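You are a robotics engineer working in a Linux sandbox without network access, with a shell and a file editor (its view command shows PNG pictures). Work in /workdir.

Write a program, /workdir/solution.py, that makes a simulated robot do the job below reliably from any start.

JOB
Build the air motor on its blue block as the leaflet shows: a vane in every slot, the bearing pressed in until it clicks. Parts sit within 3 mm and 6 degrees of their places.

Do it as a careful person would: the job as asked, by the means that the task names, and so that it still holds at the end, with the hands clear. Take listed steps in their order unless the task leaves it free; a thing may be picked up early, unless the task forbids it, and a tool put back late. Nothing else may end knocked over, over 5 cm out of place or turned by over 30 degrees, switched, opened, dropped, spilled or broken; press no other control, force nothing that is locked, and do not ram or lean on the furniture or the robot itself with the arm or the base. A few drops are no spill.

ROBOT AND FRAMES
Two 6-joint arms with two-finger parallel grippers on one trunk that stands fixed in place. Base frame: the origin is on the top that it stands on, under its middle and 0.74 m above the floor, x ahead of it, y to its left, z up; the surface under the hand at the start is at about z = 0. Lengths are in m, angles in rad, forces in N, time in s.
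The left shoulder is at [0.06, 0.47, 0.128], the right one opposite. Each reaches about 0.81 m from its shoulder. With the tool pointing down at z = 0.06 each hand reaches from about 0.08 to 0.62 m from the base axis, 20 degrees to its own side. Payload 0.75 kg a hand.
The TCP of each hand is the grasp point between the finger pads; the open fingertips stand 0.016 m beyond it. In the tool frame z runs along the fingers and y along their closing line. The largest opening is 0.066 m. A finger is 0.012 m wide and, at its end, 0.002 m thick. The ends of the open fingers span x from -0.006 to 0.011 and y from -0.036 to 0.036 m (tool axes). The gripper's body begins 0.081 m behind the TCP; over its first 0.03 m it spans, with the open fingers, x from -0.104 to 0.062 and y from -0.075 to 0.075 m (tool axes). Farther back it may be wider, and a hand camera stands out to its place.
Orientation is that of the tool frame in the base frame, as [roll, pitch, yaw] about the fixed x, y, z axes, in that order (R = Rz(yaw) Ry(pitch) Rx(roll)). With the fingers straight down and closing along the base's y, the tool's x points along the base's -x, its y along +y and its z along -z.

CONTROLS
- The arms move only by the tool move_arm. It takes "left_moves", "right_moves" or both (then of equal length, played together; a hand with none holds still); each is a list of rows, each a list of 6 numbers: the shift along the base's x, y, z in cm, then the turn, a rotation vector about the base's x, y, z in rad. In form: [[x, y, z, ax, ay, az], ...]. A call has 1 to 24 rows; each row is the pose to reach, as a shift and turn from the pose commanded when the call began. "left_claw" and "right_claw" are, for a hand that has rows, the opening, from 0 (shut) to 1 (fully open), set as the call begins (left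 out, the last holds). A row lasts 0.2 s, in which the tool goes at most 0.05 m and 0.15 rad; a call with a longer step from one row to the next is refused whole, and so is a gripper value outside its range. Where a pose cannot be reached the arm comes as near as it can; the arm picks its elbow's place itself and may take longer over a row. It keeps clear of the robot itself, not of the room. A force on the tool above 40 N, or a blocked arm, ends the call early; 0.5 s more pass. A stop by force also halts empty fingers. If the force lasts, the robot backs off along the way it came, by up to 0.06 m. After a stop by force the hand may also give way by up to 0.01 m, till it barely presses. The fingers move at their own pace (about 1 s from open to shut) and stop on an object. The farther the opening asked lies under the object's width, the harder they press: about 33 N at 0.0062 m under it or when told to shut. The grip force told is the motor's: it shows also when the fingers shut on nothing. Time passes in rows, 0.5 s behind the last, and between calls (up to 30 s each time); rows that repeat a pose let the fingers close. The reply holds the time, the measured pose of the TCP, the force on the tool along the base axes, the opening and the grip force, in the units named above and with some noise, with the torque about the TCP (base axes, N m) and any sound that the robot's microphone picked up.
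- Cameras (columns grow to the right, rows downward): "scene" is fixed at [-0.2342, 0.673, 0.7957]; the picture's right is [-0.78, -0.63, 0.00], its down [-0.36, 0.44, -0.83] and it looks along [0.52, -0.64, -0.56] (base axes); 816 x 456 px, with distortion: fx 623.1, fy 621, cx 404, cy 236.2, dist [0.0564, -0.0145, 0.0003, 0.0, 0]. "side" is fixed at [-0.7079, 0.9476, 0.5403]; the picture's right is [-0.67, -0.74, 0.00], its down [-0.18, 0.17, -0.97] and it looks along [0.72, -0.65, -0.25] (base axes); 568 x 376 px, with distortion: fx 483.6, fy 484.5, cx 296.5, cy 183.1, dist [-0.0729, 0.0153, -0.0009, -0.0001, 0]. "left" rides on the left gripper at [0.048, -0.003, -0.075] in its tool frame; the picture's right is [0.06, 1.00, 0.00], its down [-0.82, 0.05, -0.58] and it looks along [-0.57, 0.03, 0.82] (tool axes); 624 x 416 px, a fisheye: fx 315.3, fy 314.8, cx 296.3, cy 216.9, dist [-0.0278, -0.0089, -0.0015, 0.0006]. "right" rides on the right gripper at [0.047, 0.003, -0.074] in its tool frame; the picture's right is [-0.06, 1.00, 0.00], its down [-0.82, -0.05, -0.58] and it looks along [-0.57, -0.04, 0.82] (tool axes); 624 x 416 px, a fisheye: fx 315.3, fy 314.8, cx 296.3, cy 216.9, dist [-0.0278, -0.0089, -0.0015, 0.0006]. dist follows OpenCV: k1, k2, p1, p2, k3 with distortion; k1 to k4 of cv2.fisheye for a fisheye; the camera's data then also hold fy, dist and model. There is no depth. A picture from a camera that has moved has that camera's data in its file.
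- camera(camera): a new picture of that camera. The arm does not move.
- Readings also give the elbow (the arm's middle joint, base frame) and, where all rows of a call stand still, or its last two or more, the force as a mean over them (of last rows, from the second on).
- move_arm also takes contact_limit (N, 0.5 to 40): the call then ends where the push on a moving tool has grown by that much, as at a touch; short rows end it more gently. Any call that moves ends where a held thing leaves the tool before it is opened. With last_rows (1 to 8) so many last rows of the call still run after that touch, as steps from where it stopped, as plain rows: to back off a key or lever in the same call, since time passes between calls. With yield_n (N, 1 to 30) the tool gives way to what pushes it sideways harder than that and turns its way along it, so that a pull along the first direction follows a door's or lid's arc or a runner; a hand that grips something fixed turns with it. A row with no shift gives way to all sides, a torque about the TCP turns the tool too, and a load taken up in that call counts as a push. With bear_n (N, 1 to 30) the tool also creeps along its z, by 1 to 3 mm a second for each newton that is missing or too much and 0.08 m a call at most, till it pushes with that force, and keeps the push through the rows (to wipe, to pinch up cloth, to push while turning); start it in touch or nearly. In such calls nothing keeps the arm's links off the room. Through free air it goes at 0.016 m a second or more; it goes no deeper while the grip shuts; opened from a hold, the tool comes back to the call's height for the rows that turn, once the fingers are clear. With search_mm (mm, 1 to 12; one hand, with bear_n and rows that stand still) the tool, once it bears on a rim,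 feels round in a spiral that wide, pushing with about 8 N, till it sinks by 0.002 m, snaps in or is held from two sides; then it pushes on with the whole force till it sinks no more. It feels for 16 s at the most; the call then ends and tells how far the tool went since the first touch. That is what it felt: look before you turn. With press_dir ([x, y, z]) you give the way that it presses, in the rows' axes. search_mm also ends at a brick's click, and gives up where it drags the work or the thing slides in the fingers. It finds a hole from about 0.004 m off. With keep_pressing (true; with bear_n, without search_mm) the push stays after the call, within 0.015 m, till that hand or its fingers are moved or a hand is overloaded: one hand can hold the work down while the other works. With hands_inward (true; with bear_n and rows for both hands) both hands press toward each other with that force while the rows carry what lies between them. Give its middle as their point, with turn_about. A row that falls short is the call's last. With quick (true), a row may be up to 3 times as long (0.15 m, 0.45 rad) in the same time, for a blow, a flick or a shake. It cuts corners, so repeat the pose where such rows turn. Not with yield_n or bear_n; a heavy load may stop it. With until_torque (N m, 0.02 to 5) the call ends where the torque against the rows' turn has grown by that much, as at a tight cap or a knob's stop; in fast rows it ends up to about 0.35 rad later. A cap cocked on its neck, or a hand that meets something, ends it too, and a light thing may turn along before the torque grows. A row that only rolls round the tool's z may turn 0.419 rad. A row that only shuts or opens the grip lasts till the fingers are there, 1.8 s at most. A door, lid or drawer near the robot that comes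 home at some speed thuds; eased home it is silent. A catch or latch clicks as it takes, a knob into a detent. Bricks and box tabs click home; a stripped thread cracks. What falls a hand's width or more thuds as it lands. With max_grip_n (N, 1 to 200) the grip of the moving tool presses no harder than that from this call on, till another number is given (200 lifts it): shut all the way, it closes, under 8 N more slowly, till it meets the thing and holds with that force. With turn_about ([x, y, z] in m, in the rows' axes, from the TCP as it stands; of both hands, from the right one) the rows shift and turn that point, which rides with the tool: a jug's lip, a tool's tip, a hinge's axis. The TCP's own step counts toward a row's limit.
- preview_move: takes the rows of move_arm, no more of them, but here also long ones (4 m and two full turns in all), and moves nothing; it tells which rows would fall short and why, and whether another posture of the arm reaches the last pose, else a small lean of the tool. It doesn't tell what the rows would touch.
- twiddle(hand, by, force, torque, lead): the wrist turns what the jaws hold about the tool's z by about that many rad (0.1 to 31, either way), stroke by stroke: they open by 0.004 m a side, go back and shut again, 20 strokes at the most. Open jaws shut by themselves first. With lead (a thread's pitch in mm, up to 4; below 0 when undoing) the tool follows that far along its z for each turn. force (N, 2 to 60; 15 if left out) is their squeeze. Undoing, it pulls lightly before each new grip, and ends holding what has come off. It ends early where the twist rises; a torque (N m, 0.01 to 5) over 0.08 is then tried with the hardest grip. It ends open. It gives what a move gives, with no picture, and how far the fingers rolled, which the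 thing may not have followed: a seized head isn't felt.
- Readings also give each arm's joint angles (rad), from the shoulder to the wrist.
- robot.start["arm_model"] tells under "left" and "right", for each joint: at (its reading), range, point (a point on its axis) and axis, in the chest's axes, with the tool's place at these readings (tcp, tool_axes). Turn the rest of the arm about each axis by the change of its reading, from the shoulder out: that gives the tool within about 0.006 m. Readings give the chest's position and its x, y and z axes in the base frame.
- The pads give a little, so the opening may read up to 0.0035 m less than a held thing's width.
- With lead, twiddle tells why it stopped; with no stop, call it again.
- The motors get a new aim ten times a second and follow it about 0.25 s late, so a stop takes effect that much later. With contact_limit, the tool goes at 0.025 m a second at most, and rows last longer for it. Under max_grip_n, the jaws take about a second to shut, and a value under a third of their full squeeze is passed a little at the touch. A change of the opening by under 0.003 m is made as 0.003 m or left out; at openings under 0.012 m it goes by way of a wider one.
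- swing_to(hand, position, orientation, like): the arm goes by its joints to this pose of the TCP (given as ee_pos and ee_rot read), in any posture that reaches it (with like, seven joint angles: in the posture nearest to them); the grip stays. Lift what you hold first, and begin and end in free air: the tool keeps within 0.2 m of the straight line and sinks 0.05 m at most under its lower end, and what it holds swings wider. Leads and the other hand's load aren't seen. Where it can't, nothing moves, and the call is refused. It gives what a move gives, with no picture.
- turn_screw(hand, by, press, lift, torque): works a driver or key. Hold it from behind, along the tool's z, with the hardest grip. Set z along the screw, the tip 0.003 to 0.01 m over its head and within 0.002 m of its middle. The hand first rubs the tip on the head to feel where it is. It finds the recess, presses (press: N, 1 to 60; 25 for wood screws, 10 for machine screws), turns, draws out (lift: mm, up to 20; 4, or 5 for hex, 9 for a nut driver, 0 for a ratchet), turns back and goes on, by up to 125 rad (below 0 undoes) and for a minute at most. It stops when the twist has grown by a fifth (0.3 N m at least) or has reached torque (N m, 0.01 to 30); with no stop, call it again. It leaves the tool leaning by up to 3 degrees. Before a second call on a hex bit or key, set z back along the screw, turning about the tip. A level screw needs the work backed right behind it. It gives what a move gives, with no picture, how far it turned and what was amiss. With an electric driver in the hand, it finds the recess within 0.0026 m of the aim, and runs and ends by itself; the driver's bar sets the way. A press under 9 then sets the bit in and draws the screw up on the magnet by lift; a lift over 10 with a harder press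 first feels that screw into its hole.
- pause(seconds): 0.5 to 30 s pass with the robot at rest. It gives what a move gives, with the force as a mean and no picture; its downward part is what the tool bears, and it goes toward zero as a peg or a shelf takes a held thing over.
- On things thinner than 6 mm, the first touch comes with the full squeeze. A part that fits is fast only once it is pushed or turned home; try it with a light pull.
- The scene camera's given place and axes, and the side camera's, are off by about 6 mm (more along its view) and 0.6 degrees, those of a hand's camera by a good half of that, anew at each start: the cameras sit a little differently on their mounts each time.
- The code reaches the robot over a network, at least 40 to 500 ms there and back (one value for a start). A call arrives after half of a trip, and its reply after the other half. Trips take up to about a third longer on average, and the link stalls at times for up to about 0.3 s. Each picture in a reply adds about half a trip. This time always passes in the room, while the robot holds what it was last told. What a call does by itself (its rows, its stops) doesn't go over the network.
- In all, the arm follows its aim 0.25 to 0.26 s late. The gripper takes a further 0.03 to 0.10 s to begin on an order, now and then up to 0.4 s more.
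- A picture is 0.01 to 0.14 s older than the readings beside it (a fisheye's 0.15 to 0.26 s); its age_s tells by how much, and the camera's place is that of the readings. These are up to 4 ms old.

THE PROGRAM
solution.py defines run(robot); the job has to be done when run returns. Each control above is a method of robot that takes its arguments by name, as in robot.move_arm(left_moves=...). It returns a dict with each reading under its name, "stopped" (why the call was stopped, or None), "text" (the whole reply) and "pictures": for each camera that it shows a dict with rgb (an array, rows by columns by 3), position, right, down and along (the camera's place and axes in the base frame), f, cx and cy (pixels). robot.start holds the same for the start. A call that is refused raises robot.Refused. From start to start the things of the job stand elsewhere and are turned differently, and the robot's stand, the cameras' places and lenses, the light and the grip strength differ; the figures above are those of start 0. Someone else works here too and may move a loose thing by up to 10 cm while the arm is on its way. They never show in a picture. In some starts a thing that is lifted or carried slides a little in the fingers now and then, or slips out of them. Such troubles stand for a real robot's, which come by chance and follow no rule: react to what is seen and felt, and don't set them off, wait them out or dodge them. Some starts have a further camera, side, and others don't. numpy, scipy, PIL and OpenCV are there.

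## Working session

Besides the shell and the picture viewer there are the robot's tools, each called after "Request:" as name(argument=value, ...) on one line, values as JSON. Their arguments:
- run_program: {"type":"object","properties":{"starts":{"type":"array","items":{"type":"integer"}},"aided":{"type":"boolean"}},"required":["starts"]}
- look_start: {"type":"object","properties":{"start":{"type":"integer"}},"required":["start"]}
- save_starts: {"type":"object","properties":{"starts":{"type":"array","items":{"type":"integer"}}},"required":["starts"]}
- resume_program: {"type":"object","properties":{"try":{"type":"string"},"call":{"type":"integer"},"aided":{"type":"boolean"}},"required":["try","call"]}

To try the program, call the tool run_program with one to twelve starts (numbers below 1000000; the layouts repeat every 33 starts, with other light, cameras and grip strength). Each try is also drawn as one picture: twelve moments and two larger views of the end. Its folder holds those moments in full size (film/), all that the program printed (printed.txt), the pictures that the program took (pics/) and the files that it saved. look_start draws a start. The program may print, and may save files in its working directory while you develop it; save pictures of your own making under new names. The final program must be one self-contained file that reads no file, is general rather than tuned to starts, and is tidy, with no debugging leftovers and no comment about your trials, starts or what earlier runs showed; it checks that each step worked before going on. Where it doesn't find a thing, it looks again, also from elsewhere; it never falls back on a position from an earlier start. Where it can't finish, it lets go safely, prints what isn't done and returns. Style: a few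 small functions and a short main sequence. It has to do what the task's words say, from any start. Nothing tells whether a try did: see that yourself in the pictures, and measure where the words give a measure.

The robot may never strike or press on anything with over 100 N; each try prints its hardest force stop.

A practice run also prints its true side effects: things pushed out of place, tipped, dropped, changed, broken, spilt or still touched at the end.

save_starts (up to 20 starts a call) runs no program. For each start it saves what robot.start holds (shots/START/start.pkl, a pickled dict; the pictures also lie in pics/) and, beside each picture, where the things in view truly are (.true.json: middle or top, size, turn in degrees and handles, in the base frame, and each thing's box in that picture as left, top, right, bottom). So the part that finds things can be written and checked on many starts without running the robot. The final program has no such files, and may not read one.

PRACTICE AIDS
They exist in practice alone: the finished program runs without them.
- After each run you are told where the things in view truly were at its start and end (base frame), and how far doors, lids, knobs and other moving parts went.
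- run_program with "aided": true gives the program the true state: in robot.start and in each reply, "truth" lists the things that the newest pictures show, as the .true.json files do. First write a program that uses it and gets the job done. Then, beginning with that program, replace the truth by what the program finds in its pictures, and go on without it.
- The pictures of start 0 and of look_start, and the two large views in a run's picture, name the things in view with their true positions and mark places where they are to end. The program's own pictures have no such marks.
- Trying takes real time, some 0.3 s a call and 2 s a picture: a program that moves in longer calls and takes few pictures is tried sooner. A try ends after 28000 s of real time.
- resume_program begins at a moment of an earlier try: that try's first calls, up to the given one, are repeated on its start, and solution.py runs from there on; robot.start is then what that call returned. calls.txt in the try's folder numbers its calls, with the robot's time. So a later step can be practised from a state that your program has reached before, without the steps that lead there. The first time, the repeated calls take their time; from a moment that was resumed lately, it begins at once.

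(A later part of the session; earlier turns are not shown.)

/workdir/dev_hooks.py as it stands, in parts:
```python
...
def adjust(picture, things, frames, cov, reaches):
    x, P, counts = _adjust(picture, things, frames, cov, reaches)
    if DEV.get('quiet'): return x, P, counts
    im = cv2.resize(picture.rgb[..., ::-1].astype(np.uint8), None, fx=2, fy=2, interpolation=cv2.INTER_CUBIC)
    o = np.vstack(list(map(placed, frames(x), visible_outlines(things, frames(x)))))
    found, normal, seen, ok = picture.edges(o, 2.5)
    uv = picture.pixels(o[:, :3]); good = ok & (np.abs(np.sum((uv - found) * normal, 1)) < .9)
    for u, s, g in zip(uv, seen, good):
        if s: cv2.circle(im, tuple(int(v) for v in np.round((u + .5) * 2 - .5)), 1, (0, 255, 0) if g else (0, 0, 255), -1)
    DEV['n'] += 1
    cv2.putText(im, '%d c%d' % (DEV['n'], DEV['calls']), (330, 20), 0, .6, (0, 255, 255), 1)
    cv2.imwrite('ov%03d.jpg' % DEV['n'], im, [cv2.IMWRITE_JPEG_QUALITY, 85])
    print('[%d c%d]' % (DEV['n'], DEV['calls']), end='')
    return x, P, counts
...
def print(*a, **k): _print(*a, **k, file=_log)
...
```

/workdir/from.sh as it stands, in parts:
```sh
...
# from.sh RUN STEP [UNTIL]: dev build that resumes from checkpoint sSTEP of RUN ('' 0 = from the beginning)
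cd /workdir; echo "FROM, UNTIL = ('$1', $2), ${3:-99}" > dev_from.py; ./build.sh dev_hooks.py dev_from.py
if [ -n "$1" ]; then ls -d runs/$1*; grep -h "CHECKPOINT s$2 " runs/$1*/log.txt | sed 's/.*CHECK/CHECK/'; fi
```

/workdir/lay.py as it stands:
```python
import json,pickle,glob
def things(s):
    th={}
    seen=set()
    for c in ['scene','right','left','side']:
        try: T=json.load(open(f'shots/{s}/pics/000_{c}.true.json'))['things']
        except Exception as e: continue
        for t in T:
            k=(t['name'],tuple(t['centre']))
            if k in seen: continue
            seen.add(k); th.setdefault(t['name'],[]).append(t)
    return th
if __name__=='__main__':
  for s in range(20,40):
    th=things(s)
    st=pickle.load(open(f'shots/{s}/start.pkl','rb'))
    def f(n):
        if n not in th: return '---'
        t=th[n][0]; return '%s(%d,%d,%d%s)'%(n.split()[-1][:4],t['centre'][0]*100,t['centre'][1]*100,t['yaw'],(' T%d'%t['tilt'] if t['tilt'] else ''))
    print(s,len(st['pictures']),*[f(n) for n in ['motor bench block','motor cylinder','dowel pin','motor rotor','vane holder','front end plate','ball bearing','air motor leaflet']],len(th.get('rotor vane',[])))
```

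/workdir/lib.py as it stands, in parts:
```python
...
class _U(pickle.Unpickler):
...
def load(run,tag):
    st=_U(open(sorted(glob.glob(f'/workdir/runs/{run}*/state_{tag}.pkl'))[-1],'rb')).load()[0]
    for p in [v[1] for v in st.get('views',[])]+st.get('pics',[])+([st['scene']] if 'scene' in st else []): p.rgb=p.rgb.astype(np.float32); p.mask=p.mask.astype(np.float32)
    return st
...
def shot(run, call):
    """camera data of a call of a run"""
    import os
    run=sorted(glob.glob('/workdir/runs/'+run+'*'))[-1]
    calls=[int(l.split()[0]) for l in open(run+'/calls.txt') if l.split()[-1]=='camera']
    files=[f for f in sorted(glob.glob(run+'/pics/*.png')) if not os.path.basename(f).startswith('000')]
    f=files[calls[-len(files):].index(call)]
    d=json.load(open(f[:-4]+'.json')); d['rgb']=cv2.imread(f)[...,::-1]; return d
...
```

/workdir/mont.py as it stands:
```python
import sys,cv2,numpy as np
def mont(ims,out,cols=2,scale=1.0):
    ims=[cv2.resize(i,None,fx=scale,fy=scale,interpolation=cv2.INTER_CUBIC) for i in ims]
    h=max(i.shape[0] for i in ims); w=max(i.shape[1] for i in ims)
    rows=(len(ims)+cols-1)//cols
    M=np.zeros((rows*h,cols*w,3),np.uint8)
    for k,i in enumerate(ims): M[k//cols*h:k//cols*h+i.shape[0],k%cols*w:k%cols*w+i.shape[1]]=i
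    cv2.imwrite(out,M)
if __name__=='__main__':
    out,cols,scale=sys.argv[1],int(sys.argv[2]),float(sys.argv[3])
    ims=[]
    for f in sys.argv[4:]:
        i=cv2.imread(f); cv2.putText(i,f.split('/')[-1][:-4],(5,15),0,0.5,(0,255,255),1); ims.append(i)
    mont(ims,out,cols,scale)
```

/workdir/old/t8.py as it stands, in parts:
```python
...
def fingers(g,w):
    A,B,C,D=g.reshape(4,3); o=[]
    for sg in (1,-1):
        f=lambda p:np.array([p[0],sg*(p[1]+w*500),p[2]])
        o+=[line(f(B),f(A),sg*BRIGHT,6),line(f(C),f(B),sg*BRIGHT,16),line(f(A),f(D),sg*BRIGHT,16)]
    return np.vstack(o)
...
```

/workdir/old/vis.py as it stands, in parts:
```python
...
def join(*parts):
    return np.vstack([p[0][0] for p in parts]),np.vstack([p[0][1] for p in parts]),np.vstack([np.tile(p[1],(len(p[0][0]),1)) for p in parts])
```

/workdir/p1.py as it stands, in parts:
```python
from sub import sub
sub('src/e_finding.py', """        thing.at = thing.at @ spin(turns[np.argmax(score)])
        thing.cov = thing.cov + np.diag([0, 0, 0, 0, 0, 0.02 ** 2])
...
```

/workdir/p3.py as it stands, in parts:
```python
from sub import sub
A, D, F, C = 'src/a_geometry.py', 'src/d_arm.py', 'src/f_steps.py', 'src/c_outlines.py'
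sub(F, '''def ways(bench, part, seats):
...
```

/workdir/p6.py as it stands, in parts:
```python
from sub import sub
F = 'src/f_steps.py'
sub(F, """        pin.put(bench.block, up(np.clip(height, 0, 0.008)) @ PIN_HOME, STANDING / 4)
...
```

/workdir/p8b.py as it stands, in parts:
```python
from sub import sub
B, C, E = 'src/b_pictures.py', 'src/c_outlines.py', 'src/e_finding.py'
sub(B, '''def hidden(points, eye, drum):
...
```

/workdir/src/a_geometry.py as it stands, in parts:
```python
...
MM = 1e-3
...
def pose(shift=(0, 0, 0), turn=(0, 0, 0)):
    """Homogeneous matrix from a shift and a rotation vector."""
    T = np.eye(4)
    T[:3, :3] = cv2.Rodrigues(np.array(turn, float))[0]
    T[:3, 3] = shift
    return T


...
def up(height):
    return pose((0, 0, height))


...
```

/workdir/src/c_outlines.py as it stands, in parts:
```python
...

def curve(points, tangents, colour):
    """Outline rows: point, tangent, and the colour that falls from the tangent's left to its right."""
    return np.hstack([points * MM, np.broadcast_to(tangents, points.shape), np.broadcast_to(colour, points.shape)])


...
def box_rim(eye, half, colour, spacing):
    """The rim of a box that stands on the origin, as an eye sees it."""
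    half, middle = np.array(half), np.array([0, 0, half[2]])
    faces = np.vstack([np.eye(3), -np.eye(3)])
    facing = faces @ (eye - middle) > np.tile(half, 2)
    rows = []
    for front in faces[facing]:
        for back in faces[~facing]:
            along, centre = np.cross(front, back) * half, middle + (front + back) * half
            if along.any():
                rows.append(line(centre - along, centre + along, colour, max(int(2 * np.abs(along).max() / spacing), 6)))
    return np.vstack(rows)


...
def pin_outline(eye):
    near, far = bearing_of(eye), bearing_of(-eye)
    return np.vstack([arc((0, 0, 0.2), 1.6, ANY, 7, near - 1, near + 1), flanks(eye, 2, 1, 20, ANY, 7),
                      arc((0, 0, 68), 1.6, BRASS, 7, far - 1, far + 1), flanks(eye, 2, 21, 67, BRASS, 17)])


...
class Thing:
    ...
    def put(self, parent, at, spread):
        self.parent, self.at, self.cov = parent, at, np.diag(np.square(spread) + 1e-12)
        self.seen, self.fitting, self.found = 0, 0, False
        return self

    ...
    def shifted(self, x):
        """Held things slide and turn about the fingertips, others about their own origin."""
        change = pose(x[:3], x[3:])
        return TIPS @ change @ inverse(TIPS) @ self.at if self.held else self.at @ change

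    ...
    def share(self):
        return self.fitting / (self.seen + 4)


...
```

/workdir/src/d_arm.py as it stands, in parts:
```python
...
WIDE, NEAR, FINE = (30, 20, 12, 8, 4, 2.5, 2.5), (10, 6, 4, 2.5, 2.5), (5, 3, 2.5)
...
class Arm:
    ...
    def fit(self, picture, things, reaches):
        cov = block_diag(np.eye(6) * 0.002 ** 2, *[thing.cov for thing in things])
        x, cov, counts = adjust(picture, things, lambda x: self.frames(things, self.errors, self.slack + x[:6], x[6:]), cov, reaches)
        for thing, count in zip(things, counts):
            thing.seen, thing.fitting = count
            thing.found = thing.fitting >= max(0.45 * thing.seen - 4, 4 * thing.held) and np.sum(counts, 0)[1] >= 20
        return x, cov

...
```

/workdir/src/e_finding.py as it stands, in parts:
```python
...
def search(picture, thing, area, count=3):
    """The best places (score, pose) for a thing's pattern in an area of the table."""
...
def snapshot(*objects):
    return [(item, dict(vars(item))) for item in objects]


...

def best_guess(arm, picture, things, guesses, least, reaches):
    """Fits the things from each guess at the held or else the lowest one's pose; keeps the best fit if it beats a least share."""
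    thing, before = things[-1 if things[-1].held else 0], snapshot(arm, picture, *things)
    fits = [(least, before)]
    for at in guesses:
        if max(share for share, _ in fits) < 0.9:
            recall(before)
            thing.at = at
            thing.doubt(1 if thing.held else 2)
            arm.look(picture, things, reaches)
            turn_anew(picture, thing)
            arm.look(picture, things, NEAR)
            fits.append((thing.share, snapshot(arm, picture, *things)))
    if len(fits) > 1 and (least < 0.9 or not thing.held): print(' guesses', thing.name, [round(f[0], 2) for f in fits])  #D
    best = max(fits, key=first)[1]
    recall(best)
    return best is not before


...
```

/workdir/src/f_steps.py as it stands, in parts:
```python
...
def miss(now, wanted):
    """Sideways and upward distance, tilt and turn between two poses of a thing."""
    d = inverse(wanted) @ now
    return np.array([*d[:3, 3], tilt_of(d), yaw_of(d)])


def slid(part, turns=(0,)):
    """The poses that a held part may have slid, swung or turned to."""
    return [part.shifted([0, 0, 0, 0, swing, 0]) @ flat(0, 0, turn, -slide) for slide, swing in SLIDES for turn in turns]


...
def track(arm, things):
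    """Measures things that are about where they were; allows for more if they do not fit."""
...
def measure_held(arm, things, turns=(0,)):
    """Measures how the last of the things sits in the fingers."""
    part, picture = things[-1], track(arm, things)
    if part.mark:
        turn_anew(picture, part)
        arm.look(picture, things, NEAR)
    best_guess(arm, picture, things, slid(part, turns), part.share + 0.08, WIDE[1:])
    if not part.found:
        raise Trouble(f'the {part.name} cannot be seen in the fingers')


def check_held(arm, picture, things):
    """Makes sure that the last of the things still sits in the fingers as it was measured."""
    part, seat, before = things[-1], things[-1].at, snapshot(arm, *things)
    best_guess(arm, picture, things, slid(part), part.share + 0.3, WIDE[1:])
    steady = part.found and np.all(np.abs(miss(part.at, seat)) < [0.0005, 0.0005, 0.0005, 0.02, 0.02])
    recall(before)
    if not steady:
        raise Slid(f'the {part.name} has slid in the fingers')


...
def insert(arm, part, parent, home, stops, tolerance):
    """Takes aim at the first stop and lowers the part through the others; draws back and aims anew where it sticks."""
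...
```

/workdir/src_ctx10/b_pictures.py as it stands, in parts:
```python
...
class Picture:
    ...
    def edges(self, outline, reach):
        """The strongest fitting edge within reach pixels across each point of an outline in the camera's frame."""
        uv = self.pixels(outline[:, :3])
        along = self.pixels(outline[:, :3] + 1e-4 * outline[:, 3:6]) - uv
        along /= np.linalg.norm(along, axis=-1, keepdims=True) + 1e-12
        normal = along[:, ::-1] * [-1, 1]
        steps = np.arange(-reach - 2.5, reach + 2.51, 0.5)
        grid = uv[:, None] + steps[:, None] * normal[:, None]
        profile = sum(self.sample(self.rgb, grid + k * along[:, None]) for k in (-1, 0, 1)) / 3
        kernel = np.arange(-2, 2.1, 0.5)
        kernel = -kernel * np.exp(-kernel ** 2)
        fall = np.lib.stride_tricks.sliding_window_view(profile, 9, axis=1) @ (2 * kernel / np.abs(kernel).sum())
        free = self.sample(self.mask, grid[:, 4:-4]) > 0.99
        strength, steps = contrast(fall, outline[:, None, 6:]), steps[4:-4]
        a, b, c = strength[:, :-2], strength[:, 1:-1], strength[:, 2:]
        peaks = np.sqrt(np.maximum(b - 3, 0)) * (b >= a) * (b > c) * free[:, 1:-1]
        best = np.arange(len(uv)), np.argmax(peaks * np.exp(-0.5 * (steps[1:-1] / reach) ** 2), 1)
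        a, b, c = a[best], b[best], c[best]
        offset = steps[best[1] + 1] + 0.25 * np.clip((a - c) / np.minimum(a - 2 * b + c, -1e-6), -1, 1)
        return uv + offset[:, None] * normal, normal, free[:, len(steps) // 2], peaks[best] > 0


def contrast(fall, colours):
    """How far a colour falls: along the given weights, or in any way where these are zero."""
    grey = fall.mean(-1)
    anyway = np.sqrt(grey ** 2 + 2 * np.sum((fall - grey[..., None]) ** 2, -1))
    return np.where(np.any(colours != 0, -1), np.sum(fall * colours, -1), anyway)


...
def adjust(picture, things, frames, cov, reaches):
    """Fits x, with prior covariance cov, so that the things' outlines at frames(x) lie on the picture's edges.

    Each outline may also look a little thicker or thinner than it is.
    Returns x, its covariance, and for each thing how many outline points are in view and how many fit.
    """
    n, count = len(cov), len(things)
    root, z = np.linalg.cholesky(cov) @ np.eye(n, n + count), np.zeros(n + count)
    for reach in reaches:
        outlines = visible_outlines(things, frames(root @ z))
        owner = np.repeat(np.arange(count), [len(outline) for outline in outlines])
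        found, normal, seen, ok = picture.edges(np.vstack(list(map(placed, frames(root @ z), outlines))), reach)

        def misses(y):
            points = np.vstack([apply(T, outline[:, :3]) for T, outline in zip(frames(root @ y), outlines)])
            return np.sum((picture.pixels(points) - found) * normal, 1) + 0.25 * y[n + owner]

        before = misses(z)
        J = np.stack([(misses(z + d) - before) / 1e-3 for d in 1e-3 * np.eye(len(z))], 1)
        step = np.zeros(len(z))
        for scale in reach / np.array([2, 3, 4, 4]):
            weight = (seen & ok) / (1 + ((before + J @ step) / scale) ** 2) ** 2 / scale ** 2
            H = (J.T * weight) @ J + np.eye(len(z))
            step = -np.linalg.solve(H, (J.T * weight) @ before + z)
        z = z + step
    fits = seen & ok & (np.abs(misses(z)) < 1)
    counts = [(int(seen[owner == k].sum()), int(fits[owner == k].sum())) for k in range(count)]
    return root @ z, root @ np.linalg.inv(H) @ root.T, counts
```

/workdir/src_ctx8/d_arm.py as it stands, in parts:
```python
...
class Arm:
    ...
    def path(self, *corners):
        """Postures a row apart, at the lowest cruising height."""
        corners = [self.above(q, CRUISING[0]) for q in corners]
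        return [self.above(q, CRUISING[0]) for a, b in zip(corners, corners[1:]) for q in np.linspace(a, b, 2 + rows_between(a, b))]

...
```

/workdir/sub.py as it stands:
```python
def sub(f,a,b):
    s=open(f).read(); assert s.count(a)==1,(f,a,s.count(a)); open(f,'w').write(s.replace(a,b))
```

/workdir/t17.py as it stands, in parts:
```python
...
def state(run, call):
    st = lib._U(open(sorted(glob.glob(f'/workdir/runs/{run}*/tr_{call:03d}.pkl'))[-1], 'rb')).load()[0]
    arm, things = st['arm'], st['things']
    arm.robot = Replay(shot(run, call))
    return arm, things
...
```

```bash
cd /workdir && cp -r src src_ctx11 && cat > t47.py <<'EOF'
"""t47.py name stride variant: in-hand refit test on recorded peeks"""
import sys, re
from t17 import *
import lib
name, stride = sys.argv[1], int(sys.argv[2])
if len(sys.argv) > 3: exec(sys.argv[3], vars(lib))
cases = []
for d in sorted(glob.glob('runs/060*')):
    fresh = False
    for l in open(d + '/log.txt'):
        if ' held ' in l: fresh = True
        m = re.search(r'c(\d+)\] peek ' + name, l)
        if m and fresh: cases.append((d[5:], int(m.group(1)))); fresh = False
cases = cases[::stride] + [c for c in cases if c in (('060_start91', 343), ('060_start68', 107)) and c not in cases[::stride]]
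P = ((0, 0), (3, 0), (6, .05), (11, -.05), (0, .12), (0, -.12), (2, .3), (2, -.3), (-4, 0))
bad = np.zeros(len(P), int); errs = [[] for _ in P]
for run, call in cases:
    row = []
    for k, (slide, swing) in enumerate(P):
        arm, things = state(run, call)
        part = things[-1]; part.outline = getattr(lib, part.outline.__name__); true = part.at
        part.at = part.shifted([0, 0, 0, 0, -swing, 0]) @ up(slide * MM)
        try: measure_held(arm, things); e = miss(part.at, true) * 1e3
        except Trouble: e = np.full(5, 99.)
        b = np.hypot(*e[:2]) > 1.5 or abs(e[2]) > 2
        bad[k] += b; errs[k].append(np.hypot(*e[:2]))
        row.append('%4.1f/%4.1f%s' % (np.hypot(*e[:2]), e[2], '!' if b else ' '))
    if any('!' in r for r in row): print(run[9:], call, *row)
print(len(cases), 'bad', bad, 'median', np.median(errs, 1))
EOF
export OMP_NUM_THREADS=1; (time python t47.py pin 1 > /tmp/p0.txt 2>&1) 2>&1 | grep real & (time python t47.py vane 4 > /tmp/v0.txt 2>&1 ) 2>&1 | grep real; wait; cat /tmp/p0.txt /tmp/v0.txt
```

```text
real	1m45.241s
real	6m11.215s
68 107  7.4/ 4.3!  7.9/ 4.7!  7.4/ 4.4!  0.2/-0.2   0.6/-0.4   9.5/ 5.5!  0.6/-0.4   7.3/ 4.3!  0.6/-0.4 
73 107  0.1/-0.1   0.5/ 0.2   0.2/ 0.0   0.3/ 0.1   0.1/-0.0   4.0/ 0.6!  0.1/-0.0   2.3/ 1.5!  0.1/-0.1 
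81 108  0.1/ 0.1   3.2/ 0.7!  5.7/ 1.6!  0.1/-0.1   0.1/ 0.1   3.1/ 0.8!  2.1/ 0.5!  0.3/-0.4   0.1/ 0.1 
86 178  0.2/ 0.1   0.6/ 0.3   0.2/ 0.1   1.1/ 0.7   0.1/ 0.0   0.6/ 0.3   0.2/ 0.1   6.1/ 3.7!  0.1/ 0.0 
91 109 140.0/99.0! 140.0/99.0! 140.0/99.0! 140.0/99.0! 140.0/99.0! 140.0/99.0! 140.0/99.0! 140.0/99.0! 140.0/99.0!
10 bad [2 3 3 1 1 4 2 4 1] median [0.13 0.56 0.46 0.47 0.28 0.62 0.32 0.67 0.48]
70 313  0.1/-0.1   4.6/-7.2!  0.1/ 0.3   0.4/-0.7   0.3/-0.5   0.5/-0.9   0.2/ 0.4   0.5/-0.9   0.9/-1.5 
73 390  0.0/-0.1   0.1/ 0.1   0.5/ 1.0   0.3/-1.0   0.1/-0.1   0.4/-1.1   0.2/ 0.4   0.2/-0.7   7.2/-16.4!
81 433  0.0/-0.1   6.6/-8.1!  0.1/-0.1   0.2/-0.4   4.5/ 0.1!  0.4/-0.8   7.3/-8.8!  0.6/-1.0   0.1/-0.1 
82 383  0.2/-0.1   0.3/-0.3   0.2/-0.1   0.4/-0.4   3.9/ 0.1!  0.5/-0.6   7.3/-9.4!  0.6/-0.8   0.3/-0.2 
82 593  0.1/-0.2   0.7/-1.2   0.3/-0.3   0.4/-0.6   7.4/-9.6!  0.6/-0.9   7.0/-9.0!  0.7/-1.1   7.4/-9.7!
85 445  0.1/-0.1   0.0/-0.1   0.3/-0.1   0.3/-0.1   4.4/-0.3!  0.0/-0.1   4.4/-2.2!  2.4/ 0.6!  4.7/-2.7!
86 420  0.0/-0.0   0.1/ 0.1   0.4/ 0.6   0.1/-0.3   7.5/-12.1!  0.1/ 0.0   6.9/-11.1!  0.1/ 0.2   0.6/-1.2 
86 559  0.1/-0.0   0.2/ 0.0   0.5/ 1.0   0.4/-1.0   0.2/-0.3   0.4/-1.1   0.2/ 0.1   0.3/-0.8   6.4/-14.3!
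89 433  0.0/ 0.1   7.1/-9.6!  0.6/ 0.9   0.4/ 0.5   7.1/-9.5!  4.4/ 0.5!  6.6/-8.8!  0.2/ 0.1   0.1/-0.0 
91 343 140.0/99.0! 140.0/99.0! 140.0/99.0! 140.0/99.0! 140.0/99.0! 140.0/99.0! 140.0/99.0! 140.0/99.0! 140.0/99.0!
91 614 140.0/99.0! 140.0/99.0! 140.0/99.0! 140.0/99.0! 140.0/99.0! 140.0/99.0! 140.0/99.0! 140.0/99.0! 140.0/99.0!
16 bad [2 5 2 2 8 3 8 3 6] median [0.09 0.25 0.38 0.35 2.15 0.44 2.38 0.32 0.56]
```

```bash
cd /workdir && grep -c camera runs/060_start91/calls.txt; ls runs/060_start91/pics/*.png | wc -l; ls runs/060_start91/pics | tail -4; tail -3 runs/060_start91/calls.txt; grep -c camera runs/060_start68/calls.txt; ls runs/060_start68/pics/*.png | wc -l; ls runs/060_start91/pics | head -12
```

```text
407
411
997_right.json
997_right.png
999_right.json
999_right.png
1009 2017.2 s move_arm
1010 2019.7 s move_arm
1011 2023.9 s move_arm
236
240
000_left.json
000_left.png
000_right.json
000_right.png
000_scene.json
000_scene.png
000_side.json
000_side.png
001_scene.json
001_scene.png
006_scene.json
006_scene.png
```

```bash
cd /workdir && python - <<'EOF'
import sys; sys.path.insert(0,'.')
from sub import sub
sub('lib.py', "sorted(glob.glob(run+'/pics/*.png'))", "sorted(glob.glob(run+'/pics/*.png'), key=lambda f: int(os.path.basename(f).split('_')[0]))")
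sub('src/e_finding.py', '''keeps the best fit if it beats a least share."""
    thing, before = things[-1 if things[-1].held else 0], snapshot(arm, picture, *things)
    fits = [(least, before)]''', '''keeps the best fit if it beats a least share.

    A held thing has to fit the better, the farther it would have moved in the fingers.
    """
    thing, before = things[-1 if things[-1].held else 0], snapshot(arm, picture, *things)
    fits, former = [(least, before)], thing.at''')
sub('src/e_finding.py', '''            fits.append((thing.share, snapshot(arm, picture, *things)))''', '''            moved = np.abs(miss(thing.at, former)) @ PENALTY * thing.held
            fits.append((thing.share - moved, snapshot(arm, picture, *things)))''')
sub('src/e_finding.py', "def best_guess(", "PENALTY = [0, 0, 10, 0.5, 0]\ndef best_guess(")
sub('src/c_outlines.py', "max(int(2 * np.abs(along).max() / spacing), 6)", "max(int(2 * np.abs(along).max() / spacing), ENDS)")
sub('src/c_outlines.py', "ANY, 7, near - 1", "ANY, ENDS + 1, near - 1")
sub('src/c_outlines.py', "BRASS, 7, far - 1", "BRASS, ENDS + 1, far - 1")
sub('src/c_outlines.py', "def curve(", "ENDS = 6\ndef curve(")
EOF
export OMP_NUM_THREADS=1; (python t47.py pin 1 > /tmp/p1.txt 2>&1;  python t47.py vane 6 > /tmp/v1.txt 2>&1) & (python t47.py pin 1 ENDS=12 > /tmp/p2.txt 2>&1;  python t47.py vane 6 ENDS=12 > /tmp/v2.txt 2>&1); wait; cat /tmp/p1.txt /tmp/v1.txt /tmp/p2.txt /tmp/v2.txt
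```

```text
68 107  0.3/-0.3   4.4/ 2.5!  7.4/ 4.4!  0.2/-0.2   0.6/-0.4   3.5/ 0.5!  8.1/ 2.6!  7.3/ 4.3!  0.6/-0.4 
73 107  0.1/-0.1   0.1/-0.0   0.2/ 0.0   0.3/ 0.1   0.1/-0.0   4.0/ 0.6!  9.2/ 2.7!  6.2/ 4.1!  0.1/-0.1 
81 108  0.1/ 0.1   3.2/ 0.7!  5.7/ 1.6!  0.1/-0.1   3.7/ 1.0!  2.9/-0.4!  5.7/ 1.7!  0.3/-0.4   0.1/ 0.1 
86 178  0.2/ 0.1   0.1/ 0.0   0.2/ 0.1   0.4/ 0.2   0.1/ 0.0   1.9/ 1.1!  0.2/ 0.1   6.1/ 3.7!  0.1/ 0.0 
10 bad [0 2 2 0 1 4 3 3 0] median [0.1  0.18 0.33 0.4  0.28 0.59 0.26 0.87 0.34]
70 313  0.1/-0.1   0.2/-0.2   0.1/ 0.3   0.4/-0.7   0.3/-0.5   0.5/-0.9  10.0/ 3.1!  0.5/-0.9   0.9/-1.5 
73 318  0.2/-0.2   0.4/-0.3   0.5/-0.5   0.7/-1.0   0.4/-0.2   0.5/-0.6  11.0/ 3.5!  0.4/-0.4   0.7/-1.0 
76 317  0.1/-0.1   0.0/ 0.1   0.1/ 0.1   0.3/-0.4   4.3/ 0.4!  0.4/-0.7   9.9/ 3.3!  0.0/ 0.1   0.8/-1.3 
81 324  0.1/-0.1   0.2/-0.2   0.2/-0.2   0.4/-0.5   4.2/ 0.1!  0.6/-0.7   0.1/ 0.2   0.7/-1.0   0.2/-0.1 
82 383  0.2/-0.1   0.3/-0.3   0.2/-0.1   0.4/-0.4   3.9/ 0.1!  0.5/-0.6   8.4/ 1.4!  0.6/-0.8   0.3/-0.2 
85 363  0.1/-0.1   0.2/-0.3   0.1/ 0.3   0.5/-0.7   4.3/ 0.4!  0.6/-0.9   0.1/ 0.4   0.6/-0.9   0.7/-1.3 
86 420  0.0/-0.0   0.1/ 0.1   0.4/ 0.6   0.1/-0.3   4.1/ 0.3!  0.2/-0.6  10.2/ 3.0!  0.1/ 0.2   0.6/-1.2 
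89 350  0.1/-0.1   0.2/-0.3   0.2/-0.2   0.4/-0.5   4.7/ 0.2!  4.1/ 0.3!  6.1/-7.8!  0.7/-1.1   0.2/-0.2 
91 343  0.4/-0.2   0.6/-0.4   0.6/-0.4   0.7/-0.8   4.3/ 0.2!  0.8/-1.0   0.6/ 0.1   0.8/-1.0   0.9/-1.2 
11 bad [0 0 0 0 7 1 6 0 0] median [0.11 0.21 0.2  0.4  4.06 0.52 6.05 0.55 0.69]
68 107  0.3/-0.3   4.5/ 2.6!  7.1/ 4.1!  0.2/-0.2   0.6/-0.4   5.7/ 3.3!  8.1/ 2.6!  7.4/ 4.1!  0.6/-0.4 
73 107  0.1/-0.1   0.1/-0.0   1.1/ 5.6!  0.3/ 0.1   0.2/-0.1   4.1/ 0.6!  9.2/ 2.7!  6.4/ 4.3!  0.1/-0.1 
81 108  0.1/ 0.1   0.2/ 0.1   0.1/ 0.0   0.1/-0.1   2.6/ 1.4!  0.2/-0.2   5.7/ 1.7!  0.3/-0.4   0.2/ 0.2 
86 178  0.2/ 0.1   0.1/ 0.0   0.2/-0.1   1.0/ 0.6   0.1/-0.1   0.5/ 0.3   0.1/ 0.0   5.7/ 3.5!  0.3/ 0.1 
10 bad [0 1 2 0 1 2 3 3 0] median [0.1  0.14 0.29 0.45 0.28 0.52 0.31 0.7  0.35]
70 313  0.1/-0.1   0.5/-0.8   0.2/-0.3   0.4/-0.7   0.1/-0.0   0.2/ 0.4   9.9/ 3.1!  0.5/-0.9   0.1/-0.1 
76 317  0.1/-0.1   0.1/ 0.1   0.3/ 0.7   0.1/ 0.0   0.1/ 0.3   0.4/-0.6   9.9/ 3.2!  0.0/ 0.1   0.6/-1.0 
82 383  0.2/-0.1   0.3/-0.3   0.2/-0.2   0.5/-0.6   0.0/ 0.1   0.5/-0.6   7.9/ 2.1!  0.6/-0.8   0.5/-0.6 
85 363  0.1/-0.1   0.6/-1.0   0.1/ 0.2   0.2/-0.3   4.3/ 0.4!  0.4/-0.6   0.3/-0.4   0.3/-0.4   0.8/-1.4 
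86 420  0.0/-0.0   0.4/ 0.7   0.4/ 0.6   0.1/ 0.0   0.2/ 0.3   0.3/-0.6  10.0/ 2.9!  0.1/ 0.1   0.4/-0.8 
89 350  0.1/-0.1   0.2/-0.2   0.2/-0.2   0.4/-0.6   6.2/-8.1!  0.6/-0.9   6.1/-7.8!  0.7/-1.1   0.1/-0.2 
91 343  0.4/-0.2   0.6/ 0.1   0.6/ 0.1   0.6/-0.4   0.7/-0.7   0.8/-1.0  10.4/ 3.0!  0.7/-1.0   0.9/-1.2 
93 440  0.1/-0.1   0.1/ 0.1   0.3/-0.2   0.6/-0.8   0.1/ 0.1   0.4/-0.4  10.0/ 2.8!  0.3/-0.3   0.2/-0.2 
11 bad [0 0 0 0 2 0 7 0 0] median [0.12 0.31 0.25 0.41 0.12 0.43 7.94 0.53 0.48]
```

```bash
cd /workdir && python - <<'EOF'
import sys; sys.path.insert(0,'.')
from sub import sub
sub('src/b_pictures.py', "free[:, len(steps) // 2], peaks[best] > 0", "free[:, len(steps) // 2], np.minimum(peaks[best] ** 2 / SAT, 1)")
sub('src/b_pictures.py', "def contrast(", "SAT = 15\ndef contrast(")
sub('src/b_pictures.py', "found, normal, seen, ok = picture", "found, normal, seen, strength = picture")
sub('src/b_pictures.py', "weight = (seen & ok) /", "weight = (seen & (strength > 0)) /")
sub('src/b_pictures.py', '''    fits = seen & ok & (np.abs(misses(z)) < 1)
    counts = [(int(seen[owner == k].sum()), int(fits[owner == k].sum())) for k in range(count)]
''', '''    fits, level = seen & (strength > 0) & (np.abs(misses(z)) < 1), normal[:, 1] ** 2
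    counts = [(int(seen[own].sum()), int(fits[own].sum()), (fits * strength)[own] @ level[own] / (seen[own] @ level[own] + 4))
              for own in owner == np.arange(count)[:, None]]
''')
sub('src/d_arm.py', "thing.seen, thing.fitting = count", "thing.seen, thing.fitting, thing.clarity = count")
sub('src/c_outlines.py', "self.seen, self.fitting, self.found = 0, 0, False", "self.seen, self.fitting, self.clarity, self.found = 0, 0, 0, False")
sub('src/e_finding.py', '''            moved = np.abs(miss(thing.at, former)) @ PENALTY * thing.held
            fits.append((thing.share - moved, snapshot(arm, picture, *things)))''', '''            score = thing.clarity - np.abs(miss(thing.at, former)) @ PENALTY if thing.held else thing.share
            fits.append((score, snapshot(arm, picture, *things)))''')
sub('src/f_steps.py', "slid(part, turns), part.share + 0.08", "slid(part, turns), part.clarity + 0.08")
sub('src/f_steps.py', "slid(part), part.share + 0.3", "slid(part), part.clarity + 0.3")
sub('dev_hooks.py', "good = ok & (np", "good = (ok > 0) & (np")
EOF
export OMP_NUM_THREADS=1; (python t47.py pin 1 > /tmp/p1.txt 2>&1;  python t47.py vane 6 > /tmp/v1.txt 2>&1) & (python t47.py pin 1 ENDS=12 > /tmp/p2.txt 2>&1;  python t47.py vane 6 ENDS=12 > /tmp/v2.txt 2>&1); wait; cat /tmp/p1.txt /tmp/v1.txt /tmp/p2.txt /tmp/v2.txt
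```

```text
68 107  0.3/-0.3   0.5/-0.4   0.6/-0.4   0.2/-0.2   0.6/-0.4   2.6/ 1.5!  0.6/-0.4   7.3/ 4.3!  0.6/-0.4 
73 107  0.1/-0.1   0.1/-0.0   0.2/ 0.0   0.3/ 0.1   0.1/-0.0   0.5/ 0.2   0.1/-0.0   6.2/ 4.1!  0.1/-0.1 
86 178  0.2/ 0.1   0.1/ 0.0   0.2/ 0.1   1.1/ 0.7   0.1/ 0.0   1.9/ 1.1!  0.2/ 0.1   6.1/ 3.7!  0.1/ 0.0 
10 bad [0 0 0 0 0 2 0 3 0] median [0.1  0.18 0.33 0.47 0.28 0.53 0.17 0.72 0.34]
11 bad [0 0 0 0 0 0 0 0 0] median [0.11 0.22 0.2  0.4  0.08 0.52 0.13 0.55 0.72]
68 107  0.3/-0.3   0.5/-0.4   0.6/-0.4   0.2/-0.2   0.9/-0.5   2.3/ 1.3!  0.6/-0.4   7.4/ 4.1!  0.6/-0.4 
70 106  0.5/ 0.4   0.6/ 0.5   0.6/ 0.4   0.6/ 0.4   0.7/ 0.6   0.7/ 0.5   0.6/ 0.5   4.7/ 3.7!  0.6/ 0.5 
73 107  0.1/-0.1   0.1/-0.0   0.2/ 0.0   0.3/ 0.1   0.2/-0.1   1.1/ 0.6   0.1/-0.1   6.4/ 4.3!  0.1/-0.1 
86 178  0.2/ 0.1   0.1/ 0.0   0.2/-0.1   1.0/ 0.6   0.1/-0.1   1.7/ 1.0!  0.1/ 0.0   5.7/ 3.5!  0.3/ 0.1 
10 bad [0 0 0 0 0 2 0 4 0] median [0.1  0.17 0.28 0.45 0.28 0.65 0.15 0.7  0.35]
11 bad [0 0 0 0 0 0 0 0 0] median [0.12 0.28 0.25 0.41 0.09 0.52 0.13 0.6  0.56]
```

```bash
cd /workdir && export OMP_NUM_THREADS=1; (for p in cylinder rotor; do echo $p; timeout 280 python t47.py $p 2; done > /tmp/p1.txt 2>&1) & (for p in front bearing; do echo $p; timeout 280 python t47.py $p 2; done > /tmp/p2.txt 2>&1); wait; cat /tmp/p1.txt /tmp/p2.txt
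```

```text
cylinder
numpy/_core/fromnumeric.py:3860: RuntimeWarning: Mean of empty slice.
  return _methods._mean(a, axis=axis, dtype=dtype,
numpy/_core/_methods.py:136: RuntimeWarning: invalid value encountered in divide
  ret = um.true_divide(
0 bad [0 0 0 0 0 0 0 0 0] median [nan nan nan nan nan nan nan nan nan]
rotor
89 262  3.1/-1.9!  3.2/-1.3!  3.1/-1.7!  3.1/-2.1!  3.1/-1.4!  3.1/-1.9!  3.1/-1.3!  3.1/-1.7!  3.1/-1.7!
2 bad [1 1 1 1 1 1 1 1 1] median [1.58 1.61 1.58 1.56 1.59 1.58 1.6  1.58 1.56]
front
73 679  0.1/-3.4!  0.2/-3.0!  0.3/-3.0!  0.3/-3.0!  0.1/-3.4!  0.2/-3.0!  0.2/-3.1!  0.3/-3.0!  0.1/-3.5!
2 bad [1 1 1 1 1 1 1 1 1] median [0.49 0.57 0.57 0.55 0.51 0.58 0.53 0.58 0.43]
bearing
93 788  0.9/-2.8!  1.0/-2.7!  0.9/-2.3!  0.9/-2.8!  0.8/-2.8!  1.0/-2.7!  0.9/-2.7!  0.9/-2.8!  0.3/-3.6!
5 bad [1 1 1 1 1 1 1 1 1] median [0.04 0.46 0.14 0.29 0.67 0.38 0.3  0.41 0.9 ]
```

```bash
cd /workdir && python - <<'EOF'
import sys; sys.path.insert(0,'.')
from sub import sub
sub('t47.py', '''        m = re.search(r'c(\\d+)\\] peek ' + name, l)
        if m and fresh: cases.append((d[5:], int(m.group(1)))); fresh = False''', '''        last = (re.findall(r'c(\\d+)\\]', l) or [globals().get('last')])[-1]
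        if ' peek ' + name in l and fresh: cases.append((d[5:], int(last))); fresh = False''')
sub('t47.py', "true = part.at\n", "true = ref if k else part.at; part.at = true\n")
sub('t47.py', "        b = np.hypot", "        if not k: ref = part.at; row.append('%.2f' % part.clarity)\n        b = np.hypot")
sub('t47.py', "    if any('!' in r for r in row): print", "    if 1: print")
EOF
export OMP_NUM_THREADS=1; (for p in cylinder rotor; do echo $p; timeout 280 python -u t47.py $p 2; done > /tmp/p1.txt 2>&1) & (for p in front bearing; do echo $p; timeout 280 python -u t47.py $p 2; done > /tmp/p2.txt 2>&1); wait; cat /tmp/p1.txt /tmp/p2.txt
```

```text
cylinder
70 182 0.66  0.0/ 0.1   0.0/-0.0   0.1/-0.0   0.1/-0.1   0.1/-0.0   0.1/-0.1   0.1/-0.1   0.1/-0.1   0.1/-0.1 
76 197 0.67  0.1/ 0.0   0.0/ 0.0   0.1/ 0.1   0.1/ 0.0   0.1/-0.2   0.0/ 0.0   0.0/ 0.0   0.1/-0.1   0.1/-0.0 
82 194 0.65  0.1/ 0.1   0.1/-0.0   0.0/ 0.0   0.0/-0.0   0.0/ 0.0   0.0/ 0.0   0.1/-0.0   0.1/ 0.0   0.0/ 0.0 
86 254 0.65  0.0/ 0.0   0.0/ 0.0   0.0/ 0.0   0.1/-0.2   0.0/-0.0   0.0/ 0.0   0.0/ 0.0   0.0/ 0.0   0.1/-0.2 
91 167 0.56  0.0/-0.0   0.1/-0.0   0.0/-0.0   0.2/ 0.1   0.1/-0.0   0.2/ 0.0   0.1/-0.0   0.1/-0.1   0.1/-0.0 
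97 168 0.68  0.1/ 0.1   0.0/ 0.1   0.0/ 0.1   0.1/ 0.1   0.1/-0.1   0.0/ 0.1   0.0/ 0.1   0.0/ 0.1   0.1/-0.1 
6 bad [0 0 0 0 0 0 0 0 0] median [0.05 0.03 0.04 0.08 0.06 0.02 0.04 0.06 0.06]
rotor
70 271 0.62  0.0/ 0.2   0.1/ 0.9   0.1/ 1.0   0.1/ 0.8   0.1/ 0.9   0.0/-0.3   0.1/ 0.9   0.1/ 0.7   0.1/ 0.8 
76 278 0.59  0.0/ 0.1   0.0/-0.3   0.0/-0.3   0.0/-0.3   0.0/-0.4   0.0/-0.5   0.0/-0.2   0.0/-0.5   0.0/-0.3 
82 286 0.74  0.1/ 1.2   0.0/ 0.2   0.0/ 0.4   0.0/ 0.6   0.0/ 0.1   0.0/ 0.1   0.0/ 0.2   0.0/ 0.2   0.0/-0.1 
86 347 0.57  0.0/ 0.4   0.2/ 1.3   0.3/ 1.8   0.3/ 2.0   0.2/ 1.1   0.1/ 0.5   0.2/ 1.1   0.2/ 1.1   0.5/-1.6 
91 247 0.65  0.0/ 0.2   0.1/ 1.1   0.4/ 2.7!  0.1/ 1.0   0.1/ 0.6   0.0/-0.2   0.1/ 1.0   0.1/ 0.5   0.1/-0.6 
97 255 0.68  0.0/-0.1   0.0/-0.1   0.0/ 0.1   0.0/-0.1   0.0/-0.0   0.0/-0.1   0.0/-0.0   0.0/-0.1   0.0/ 0.0 
6 bad [0 0 1 0 0 0 0 0 0] median [0.05 0.09 0.09 0.09 0.05 0.04 0.07 0.06 0.05]
front
70 711 0.74  0.1/ 0.3   0.2/ 0.5   0.0/ 0.1   0.1/ 0.1   0.0/ 0.0   0.0/ 0.0   0.0/ 0.1   0.1/ 0.1   0.1/ 0.1 
76 687 0.78  0.1/ 0.1   0.2/ 0.5   0.1/ 0.1   0.1/ 0.1   0.1/-0.2   0.1/ 0.0   0.1/-0.0   0.0/ 0.0   0.2/-1.0 
82 824 0.70  0.0/-0.1   0.1/ 0.2   0.1/ 0.2   0.0/ 0.1   0.0/ 0.1   0.0/ 0.0   0.0/-0.0   0.1/ 0.1   0.0/ 0.0 
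86 733 0.81  0.0/ 0.3   0.4/ 1.8   0.1/ 0.3   0.2/ 0.4   0.0/-0.1   0.4/ 0.5   0.1/ 0.2   0.2/ 0.2   0.0/ 0.0 
93 742 0.74  0.0/ 0.3   0.5/ 1.3   0.4/ 0.9   0.3/ 0.8   0.3/ 0.6   0.3/ 0.7   0.1/-0.1   0.3/ 0.8   0.3/ 0.6 
5 bad [0 0 0 0 0 0 0 0 0] median [0.05 0.22 0.07 0.06 0.04 0.05 0.05 0.06 0.07]
bearing
70 755 0.89  0.1/-0.1   0.5/ 1.0   0.1/ 0.0   0.2/ 0.5   0.3/-0.4   0.2/ 0.1   0.2/-0.3   0.2/ 0.3   0.9/-1.6 
76 729 0.89  0.0/-0.0   0.5/ 1.0   0.2/-0.1   0.5/ 0.8   0.7/-0.3   0.6/ 0.7   0.5/-0.6   0.6/ 0.8   1.0/-1.8 
82 869 0.91  0.0/-0.0   0.4/ 0.7   0.1/ 0.1   0.1/ 0.1   0.0/-0.1   0.2/ 0.2   0.0/ 0.0   0.1/ 0.1   0.3/-0.3 
86 792 0.91  0.0/ 0.1   0.5/ 1.0   0.1/ 0.3   0.4/ 0.7   0.7/-0.1   0.3/ 0.5   0.0/ 0.0   0.4/ 0.5   0.9/-1.6 
93 788 0.88  0.9/-2.8!  0.4/ 0.6   0.1/ 0.1   0.2/ 0.2   0.2/-0.2   0.2/ 0.2   0.1/-0.0   0.2/ 0.2   0.2/-0.3 
5 bad [1 0 0 0 0 0 0 0 0] median [0.04 0.46 0.1  0.23 0.31 0.21 0.05 0.25 0.9 ]
```

```bash
cd /workdir && cat > t48.py <<'EOF'
"""t48.py name stride: gain in clarity that check_held sees on recorded settles (unperturbed, then perturbed)"""
import sys, re
from t17 import *
import lib
name, stride = sys.argv[1], int(sys.argv[2])
cases = []
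for d in sorted(glob.glob('runs/060*')):
    if d[-2:] in ('68', '91'): continue
    for f in sorted(glob.glob(d + '/tr_*.pkl')):
        st = lib._U(open(f, 'rb')).load()[0]; p = st['things'][-1]
        if p.held and p.name.startswith(name) and len(st['things']) > 1 and p.cov[0, 0] < 1e-10 and (p.pose[2, 3] > dict(vane=.076, pin=.033, cyl=.085, rotor=.076, front=.1, bearing=.102)[name]): cases.append((d[5:], int(f[:-4].split('_')[-1])))
P = ((0, 0), (2, 0), (5, .05), (0, .07), (0, -.07))
G = []
for run, call in cases[::stride]:
    row = []
    for slide, swing in P:
        arm, things = state(run, call)
        part = things[-1]
        seat = part.at = part.shifted([0, 0, 0, 0, -swing, 0]) @ up(slide * MM)
        picture = track(arm, things); c0 = part.clarity
        if not slide + swing: row.append(c0)
        best_guess(arm, picture, things, slid(part), 0, WIDE[1:])
        m = np.abs(miss(part.at, seat))
        row.append((part.clarity - m @ PENALTY - c0) * np.any(m > [0.0005, 0.0005, 0.0005, 0.02, 0.02]))
    G.append(row)
print(name, len(G)); print(np.percentile(G, [0, 10, 50, 90, 100], axis=0))
EOF
export OMP_NUM_THREADS=1; (timeout 560 python -u t48.py vane 6 > /tmp/p1.txt 2>&1) & (for p in "pin 3" "cyl 6" "front 8"; do timeout 190 python -u t48.py $p; done > /tmp/p2.txt 2>&1); wait; cat /tmp/p1.txt /tmp/p2.txt
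```

```text
vane 32
[[ 0.05 -0.01  0.34  0.17  0.    0.  ]
 [ 0.34  0.    0.45  0.35  0.09  0.15]
 [ 0.49  0.05  0.55  0.47  0.2   0.26]
 [ 0.65  0.25  0.64  0.61  0.34  0.44]
 [ 0.72  0.37  0.72  0.67  0.64  0.63]]
pin 10
[[0.2  0.   0.63 0.45 0.32 0.24]
 [0.33 0.   0.63 0.56 0.56 0.35]
 [0.73 0.   0.68 0.63 0.63 0.65]
 [0.76 0.2  0.73 0.67 0.7  0.73]
 [0.77 0.52 0.73 0.68 0.73 0.73]]
cyl 7
[[0.65 0.   0.24 0.43 0.37 0.27]
 [0.66 0.   0.29 0.44 0.42 0.31]
 [0.67 0.   0.39 0.49 0.51 0.44]
 [0.75 0.02 0.51 0.62 0.63 0.5 ]
 [0.77 0.04 0.64 0.67 0.69 0.54]]
front 4
[[ 0.74  0.    0.27  0.33  0.18 -0.01]
 [ 0.75  0.    0.29  0.37  0.19  0.07]
 [ 0.77  0.    0.34  0.49  0.22  0.33]
 [ 0.8   0.02  0.4   0.56  0.38  0.41]
 [ 0.81  0.03  0.43  0.59  0.44  0.41]]
```

```bash
cd /workdir && sed -e 's/^P = .*/P = ((0, 0),)/' -e 's/^    G.append(row)/    G.append(row)\n    if row[1] > .22: print(run, call, np.array(row), miss(part.at, seat) * 1e3)/' t48.py > t48b.py; export OMP_NUM_THREADS=1; (timeout 560 python -u t48b.py vane 1 > /tmp/p1.txt 2>&1) & (for p in "pin 1" "rotor 1" "bearing 1"; do timeout 190 python -u t48b.py $p; done > /tmp/p2.txt 2>&1); wait; cat /tmp/p1.txt /tmp/p2.txt
```

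```text
060_start70 317 [0.41 0.24] [  5.84  -0.33   0.9  140.4  -18.05]
060_start70 350 [0.38 0.27] [-2.7   0.03 -0.13 69.99 -1.74]
060_start70 379 [0.11 0.3 ] [-15.     0.59   5.34 422.26 -17.28]
060_start70 381 [0.05 0.23] [ -8.72  -0.08   0.24 254.07  -6.23]
060_start70 412 [0.4  0.23] [ -6.72  -0.15   0.37 193.17  10.18]
060_start70 481 [0.31 0.28] [ -4.56   0.11  -0.03 131.07  -7.84]
060_start73 425 [0.38 0.29] [ 1.42  0.13 -0.09 34.84 -0.41]
060_start76 323 [0.38 0.3 ] [ -5.22  -0.3    0.12 148.18  -7.93]
060_start76 325 [0.42 0.23] [ -6.26   0.13   1.05 152.67 -10.11]
060_start76 354 [0.38 0.24] [ -8.59  -0.02   0.29 271.94 -14.25]
060_start76 416 [0.39 0.3 ] [ -4.33  -0.18   0.23 108.58  24.36]
060_start76 418 [0.38 0.33] [-3.42  0.11  0.22 83.   -4.06]
060_start76 453 [0.39 0.26] [ -5.83   0.4    0.24 154.99  -6.63]
060_start82 353 [0.34 0.34] [ -2.18   0.1    0.32  49.66 -20.7 ]
060_start82 357 [0.36 0.22] [ -7.26  -0.24   1.07 191.12  22.62]
060_start82 495 [0.33 0.23] [ -6.94   0.52   1.52 153.35 -24.29]
060_start82 597 [0.32 0.23] [ -8.74   0.51   1.67 225.85 -25.54]
060_start86 424 [0.38 0.23] [  8.19  -0.31   1.27 213.27 -23.56]
060_start86 458 [0.33 0.28] [ -8.31   0.13   0.56 251.23  -8.03]
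060_start89 323 [0.41 0.24] [  6.36   0.14   0.23 184.65   0.63]
060_start89 354 [0.14 0.37] [  5.69   0.01   1.13 129.55  -2.4 ]
060_start89 356 [0.26 0.25] [  7.9    0.21   1.48 202.87   2.12]
060_start89 439 [0.36 0.25] [  6.59   0.09   0.65 183.16   5.03]
060_start89 489 [0.34 0.22] [  9.62   0.33   2.07 246.64  15.03]
060_start89 495 [0.37 0.24] [  8.46   0.28   1.53 224.3   16.23]
060_start93 299 [0.39 0.23] [ -4.62   0.15   0.7  106.7  -15.13]
060_start93 334 [0.39 0.24] [-1.54  0.02  0.64  5.21 -8.35]
060_start93 389 [0.38 0.27] [ -4.63   0.18   0.37 126.35 -12.39]
060_start93 393 [0.38 0.24] [ -4.84   0.03   0.78 113.14  -5.25]
060_start93 444 [0.33 0.24] [ -5.69   0.14   0.86 136.43  -9.85]
060_start93 497 [0.38 0.23] [ -5.92   0.01   0.77 161.53  -4.36]
060_start93 499 [0.42 0.23] [ -4.94   0.13   0.84 114.78  -5.55]
060_start97 303 [0.39 0.24] [  2.37  -0.16  -0.58  73.94 -22.06]
060_start97 333 [0.39 0.26] [  5.97  -0.36   0.15 162.54 -17.61]
060_start97 400 [0.4  0.28] [  5.24  -0.13   0.25 137.3  -19.38]
060_start97 430 [0.39 0.24] [  7.89  -0.77   0.2  224.7    5.72]
060_start97 470 [0.33 0.25] [  7.56  -0.87   0.49 204.32  25.52]
vane 187
[[ 0.05 -0.05]
 [ 0.35  0.  ]
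 [ 0.45  0.09]
 [ 0.63  0.24]
 [ 0.75  0.37]]
060_start70 108 [0.2  0.52] [-0.4  -0.84 -1.29  6.47 -0.65]
060_start70 110 [0.09 0.64] [-0.23 -0.47 -1.29  4.38 -0.27]
060_start70 112 [0.38 0.28] [ 0.14  0.17 -1.36 52.17 -0.15]
060_start93 116 [0.25 0.46] [-2.26 -1.02 -1.38 56.56 -1.32]
060_start93 118 [0.31 0.37] [ 0.15  0.22 -0.75  3.28 -0.07]
060_start97 115 [0.49 0.22] [ 1.43 -1.23 -0.96 66.09 -1.62]
pin 28
[[ 0.09 -0.01]
 [ 0.29 -0.  ]
 [ 0.71  0.  ]
 [ 0.76  0.4 ]
 [ 0.77  0.64]]
rotor 27
[[ 0.46 -0.03]
 [ 0.52 -0.  ]
 [ 0.63  0.  ]
 [ 0.69  0.08]
 [ 0.73  0.11]]
bearing 26
[[ 0.76  0.  ]
 [ 0.82  0.  ]
 [ 0.87 -0.  ]
 [ 0.91 -0.  ]
 [ 0.91  0.  ]]
```

```bash
cd /workdir && python - <<'EOF'
import sys; sys.path.insert(0,'.')
from sub import sub
sub('src/b_pictures.py', "SAT = 15\n", "")
sub('src/b_pictures.py', "/ SAT", "/ 15")
sub('src/e_finding.py', "PENALTY = [0, 0, 10, 0.5, 0]\n", "")
sub('src/e_finding.py', "PENALTY", "[0, 0, 10, 0.5, 0]")
sub('src/c_outlines.py', "ENDS = 6\n", "")
sub('src/c_outlines.py', "ANY, ENDS + 1", "ANY, 7")
sub('src/c_outlines.py', "BRASS, ENDS + 1", "BRASS, 7")
sub('src/c_outlines.py', "ENDS)", "6)")
sub('src/f_steps.py', "part.clarity + 0.3,", "part.clarity + 0.35,")
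sub('src/b_pictures.py', '''and for each thing how many outline points are in view and how many fit.''', '''and for each thing how many outline points are in view, how many fit,
    and how clearly its level edges show, which are the ones that tell of a slide in the fingers.''')
EOF
for f in runs/*/log.txt; do awk -v f=$f '/STEP /{s=$NF} /held thing|has slipped/{print f, s, substr($0,length($0)-150>0?length($0)-150:1,60)}' $f; done | cut -c1-130; grep -l -i 'slip\|slid' runs/06*/*.txt | head; ls runs/060_start70 | grep -v -E '^(ov|tr_|state)'
```

```text
runs/054_start50/log.txt set_cylinder STOPPED stopped in row 6 (right hand): the held thing left t
runs/054_start50/log.txt set_cylinder TROUBLE set_cylinder the cylinder has slipped from the finge
runs/060_start70/log.txt set_plate STOPPED stopped in row 19 (right hand): the held thing left 
runs/060_start73/log.txt set_plate STOPPED stopped in row 4 (right hand): the held thing left t
runs/060_start85/log.txt set_plate STOPPED stopped in row 5 (left hand): the held thing left th
calls.txt
film
film.png
log.txt
moves.txt
pics
printed.txt
solution.py
trouble689.jpg
```

```bash
cd /workdir && python - <<'EOF'
import glob,re,numpy as np
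for f in sorted(glob.glob('runs/05[4-9]*/log.txt')+glob.glob('runs/060*/log.txt')):
    out=[]; fresh=False
    for l in open(f):
        if 'STEP' in l: step=l.split()[-1]
        m=re.search(r' (held|peek [a-z ]+) \d+ \d+ \[([^\]]+)\] (true .* tilt \d+)?',l)
        if m:
            v=np.array(m.group(2).split(),float)
            if (m.group(1)=='held' or fresh) and (abs(v[2])>2.2 or v[3]>70): out.append('%s %s %s %s'%(step[4:9],m.group(1)[:4],v.round(0).astype(int),re.sub(' +',' ',m.group(3) or '')))
            fresh = m.group(1)=='held'
    if out: print(f[5:-8], '; '.join(out))
EOF
```

```text
054_start50 rotor peek [ 0  0  2 20  3] true [ 4. 2. -6.] tilt 0; plate held [  0   0   0  70 -24] true [3. 7. 1.] tilt 0; plate peek [ 0  0 -5 41 66] true [ 4. 6. -0.] tilt 3
058_start93 rotor peek [  1   2  -4  33 -20] true [ 2. -2. -3.] tilt 2
060_start68 pin peek [  6  -4   4 267  -3] true [-2. 1. -4.] tilt 1
060_start70 plate held [  0  -1  -1 107  13] true [13. -0. 1.] tilt 1
060_start73 plate peek [ 0  0 -3 19 42] true [-2. -2. -2.] tilt 2
060_start86 plate held [  0  -1  -1 113 -17] true [ 0. -5. 1.] tilt 1
060_start89 vane held [ 0  0 -4 12 -3] true [-4. -3. 1.] tilt 2; plate held [  1  -1  -1 103 -34] true [-3. -3. 2.] tilt 0
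060_start91 vane peek [  7   1 -10 121  -7] true [-7. 0. 10.] tilt 2
060_start93 beari peek [ 1  1 -3  4  0] true [ 2. -2. -2.] tilt 1
```

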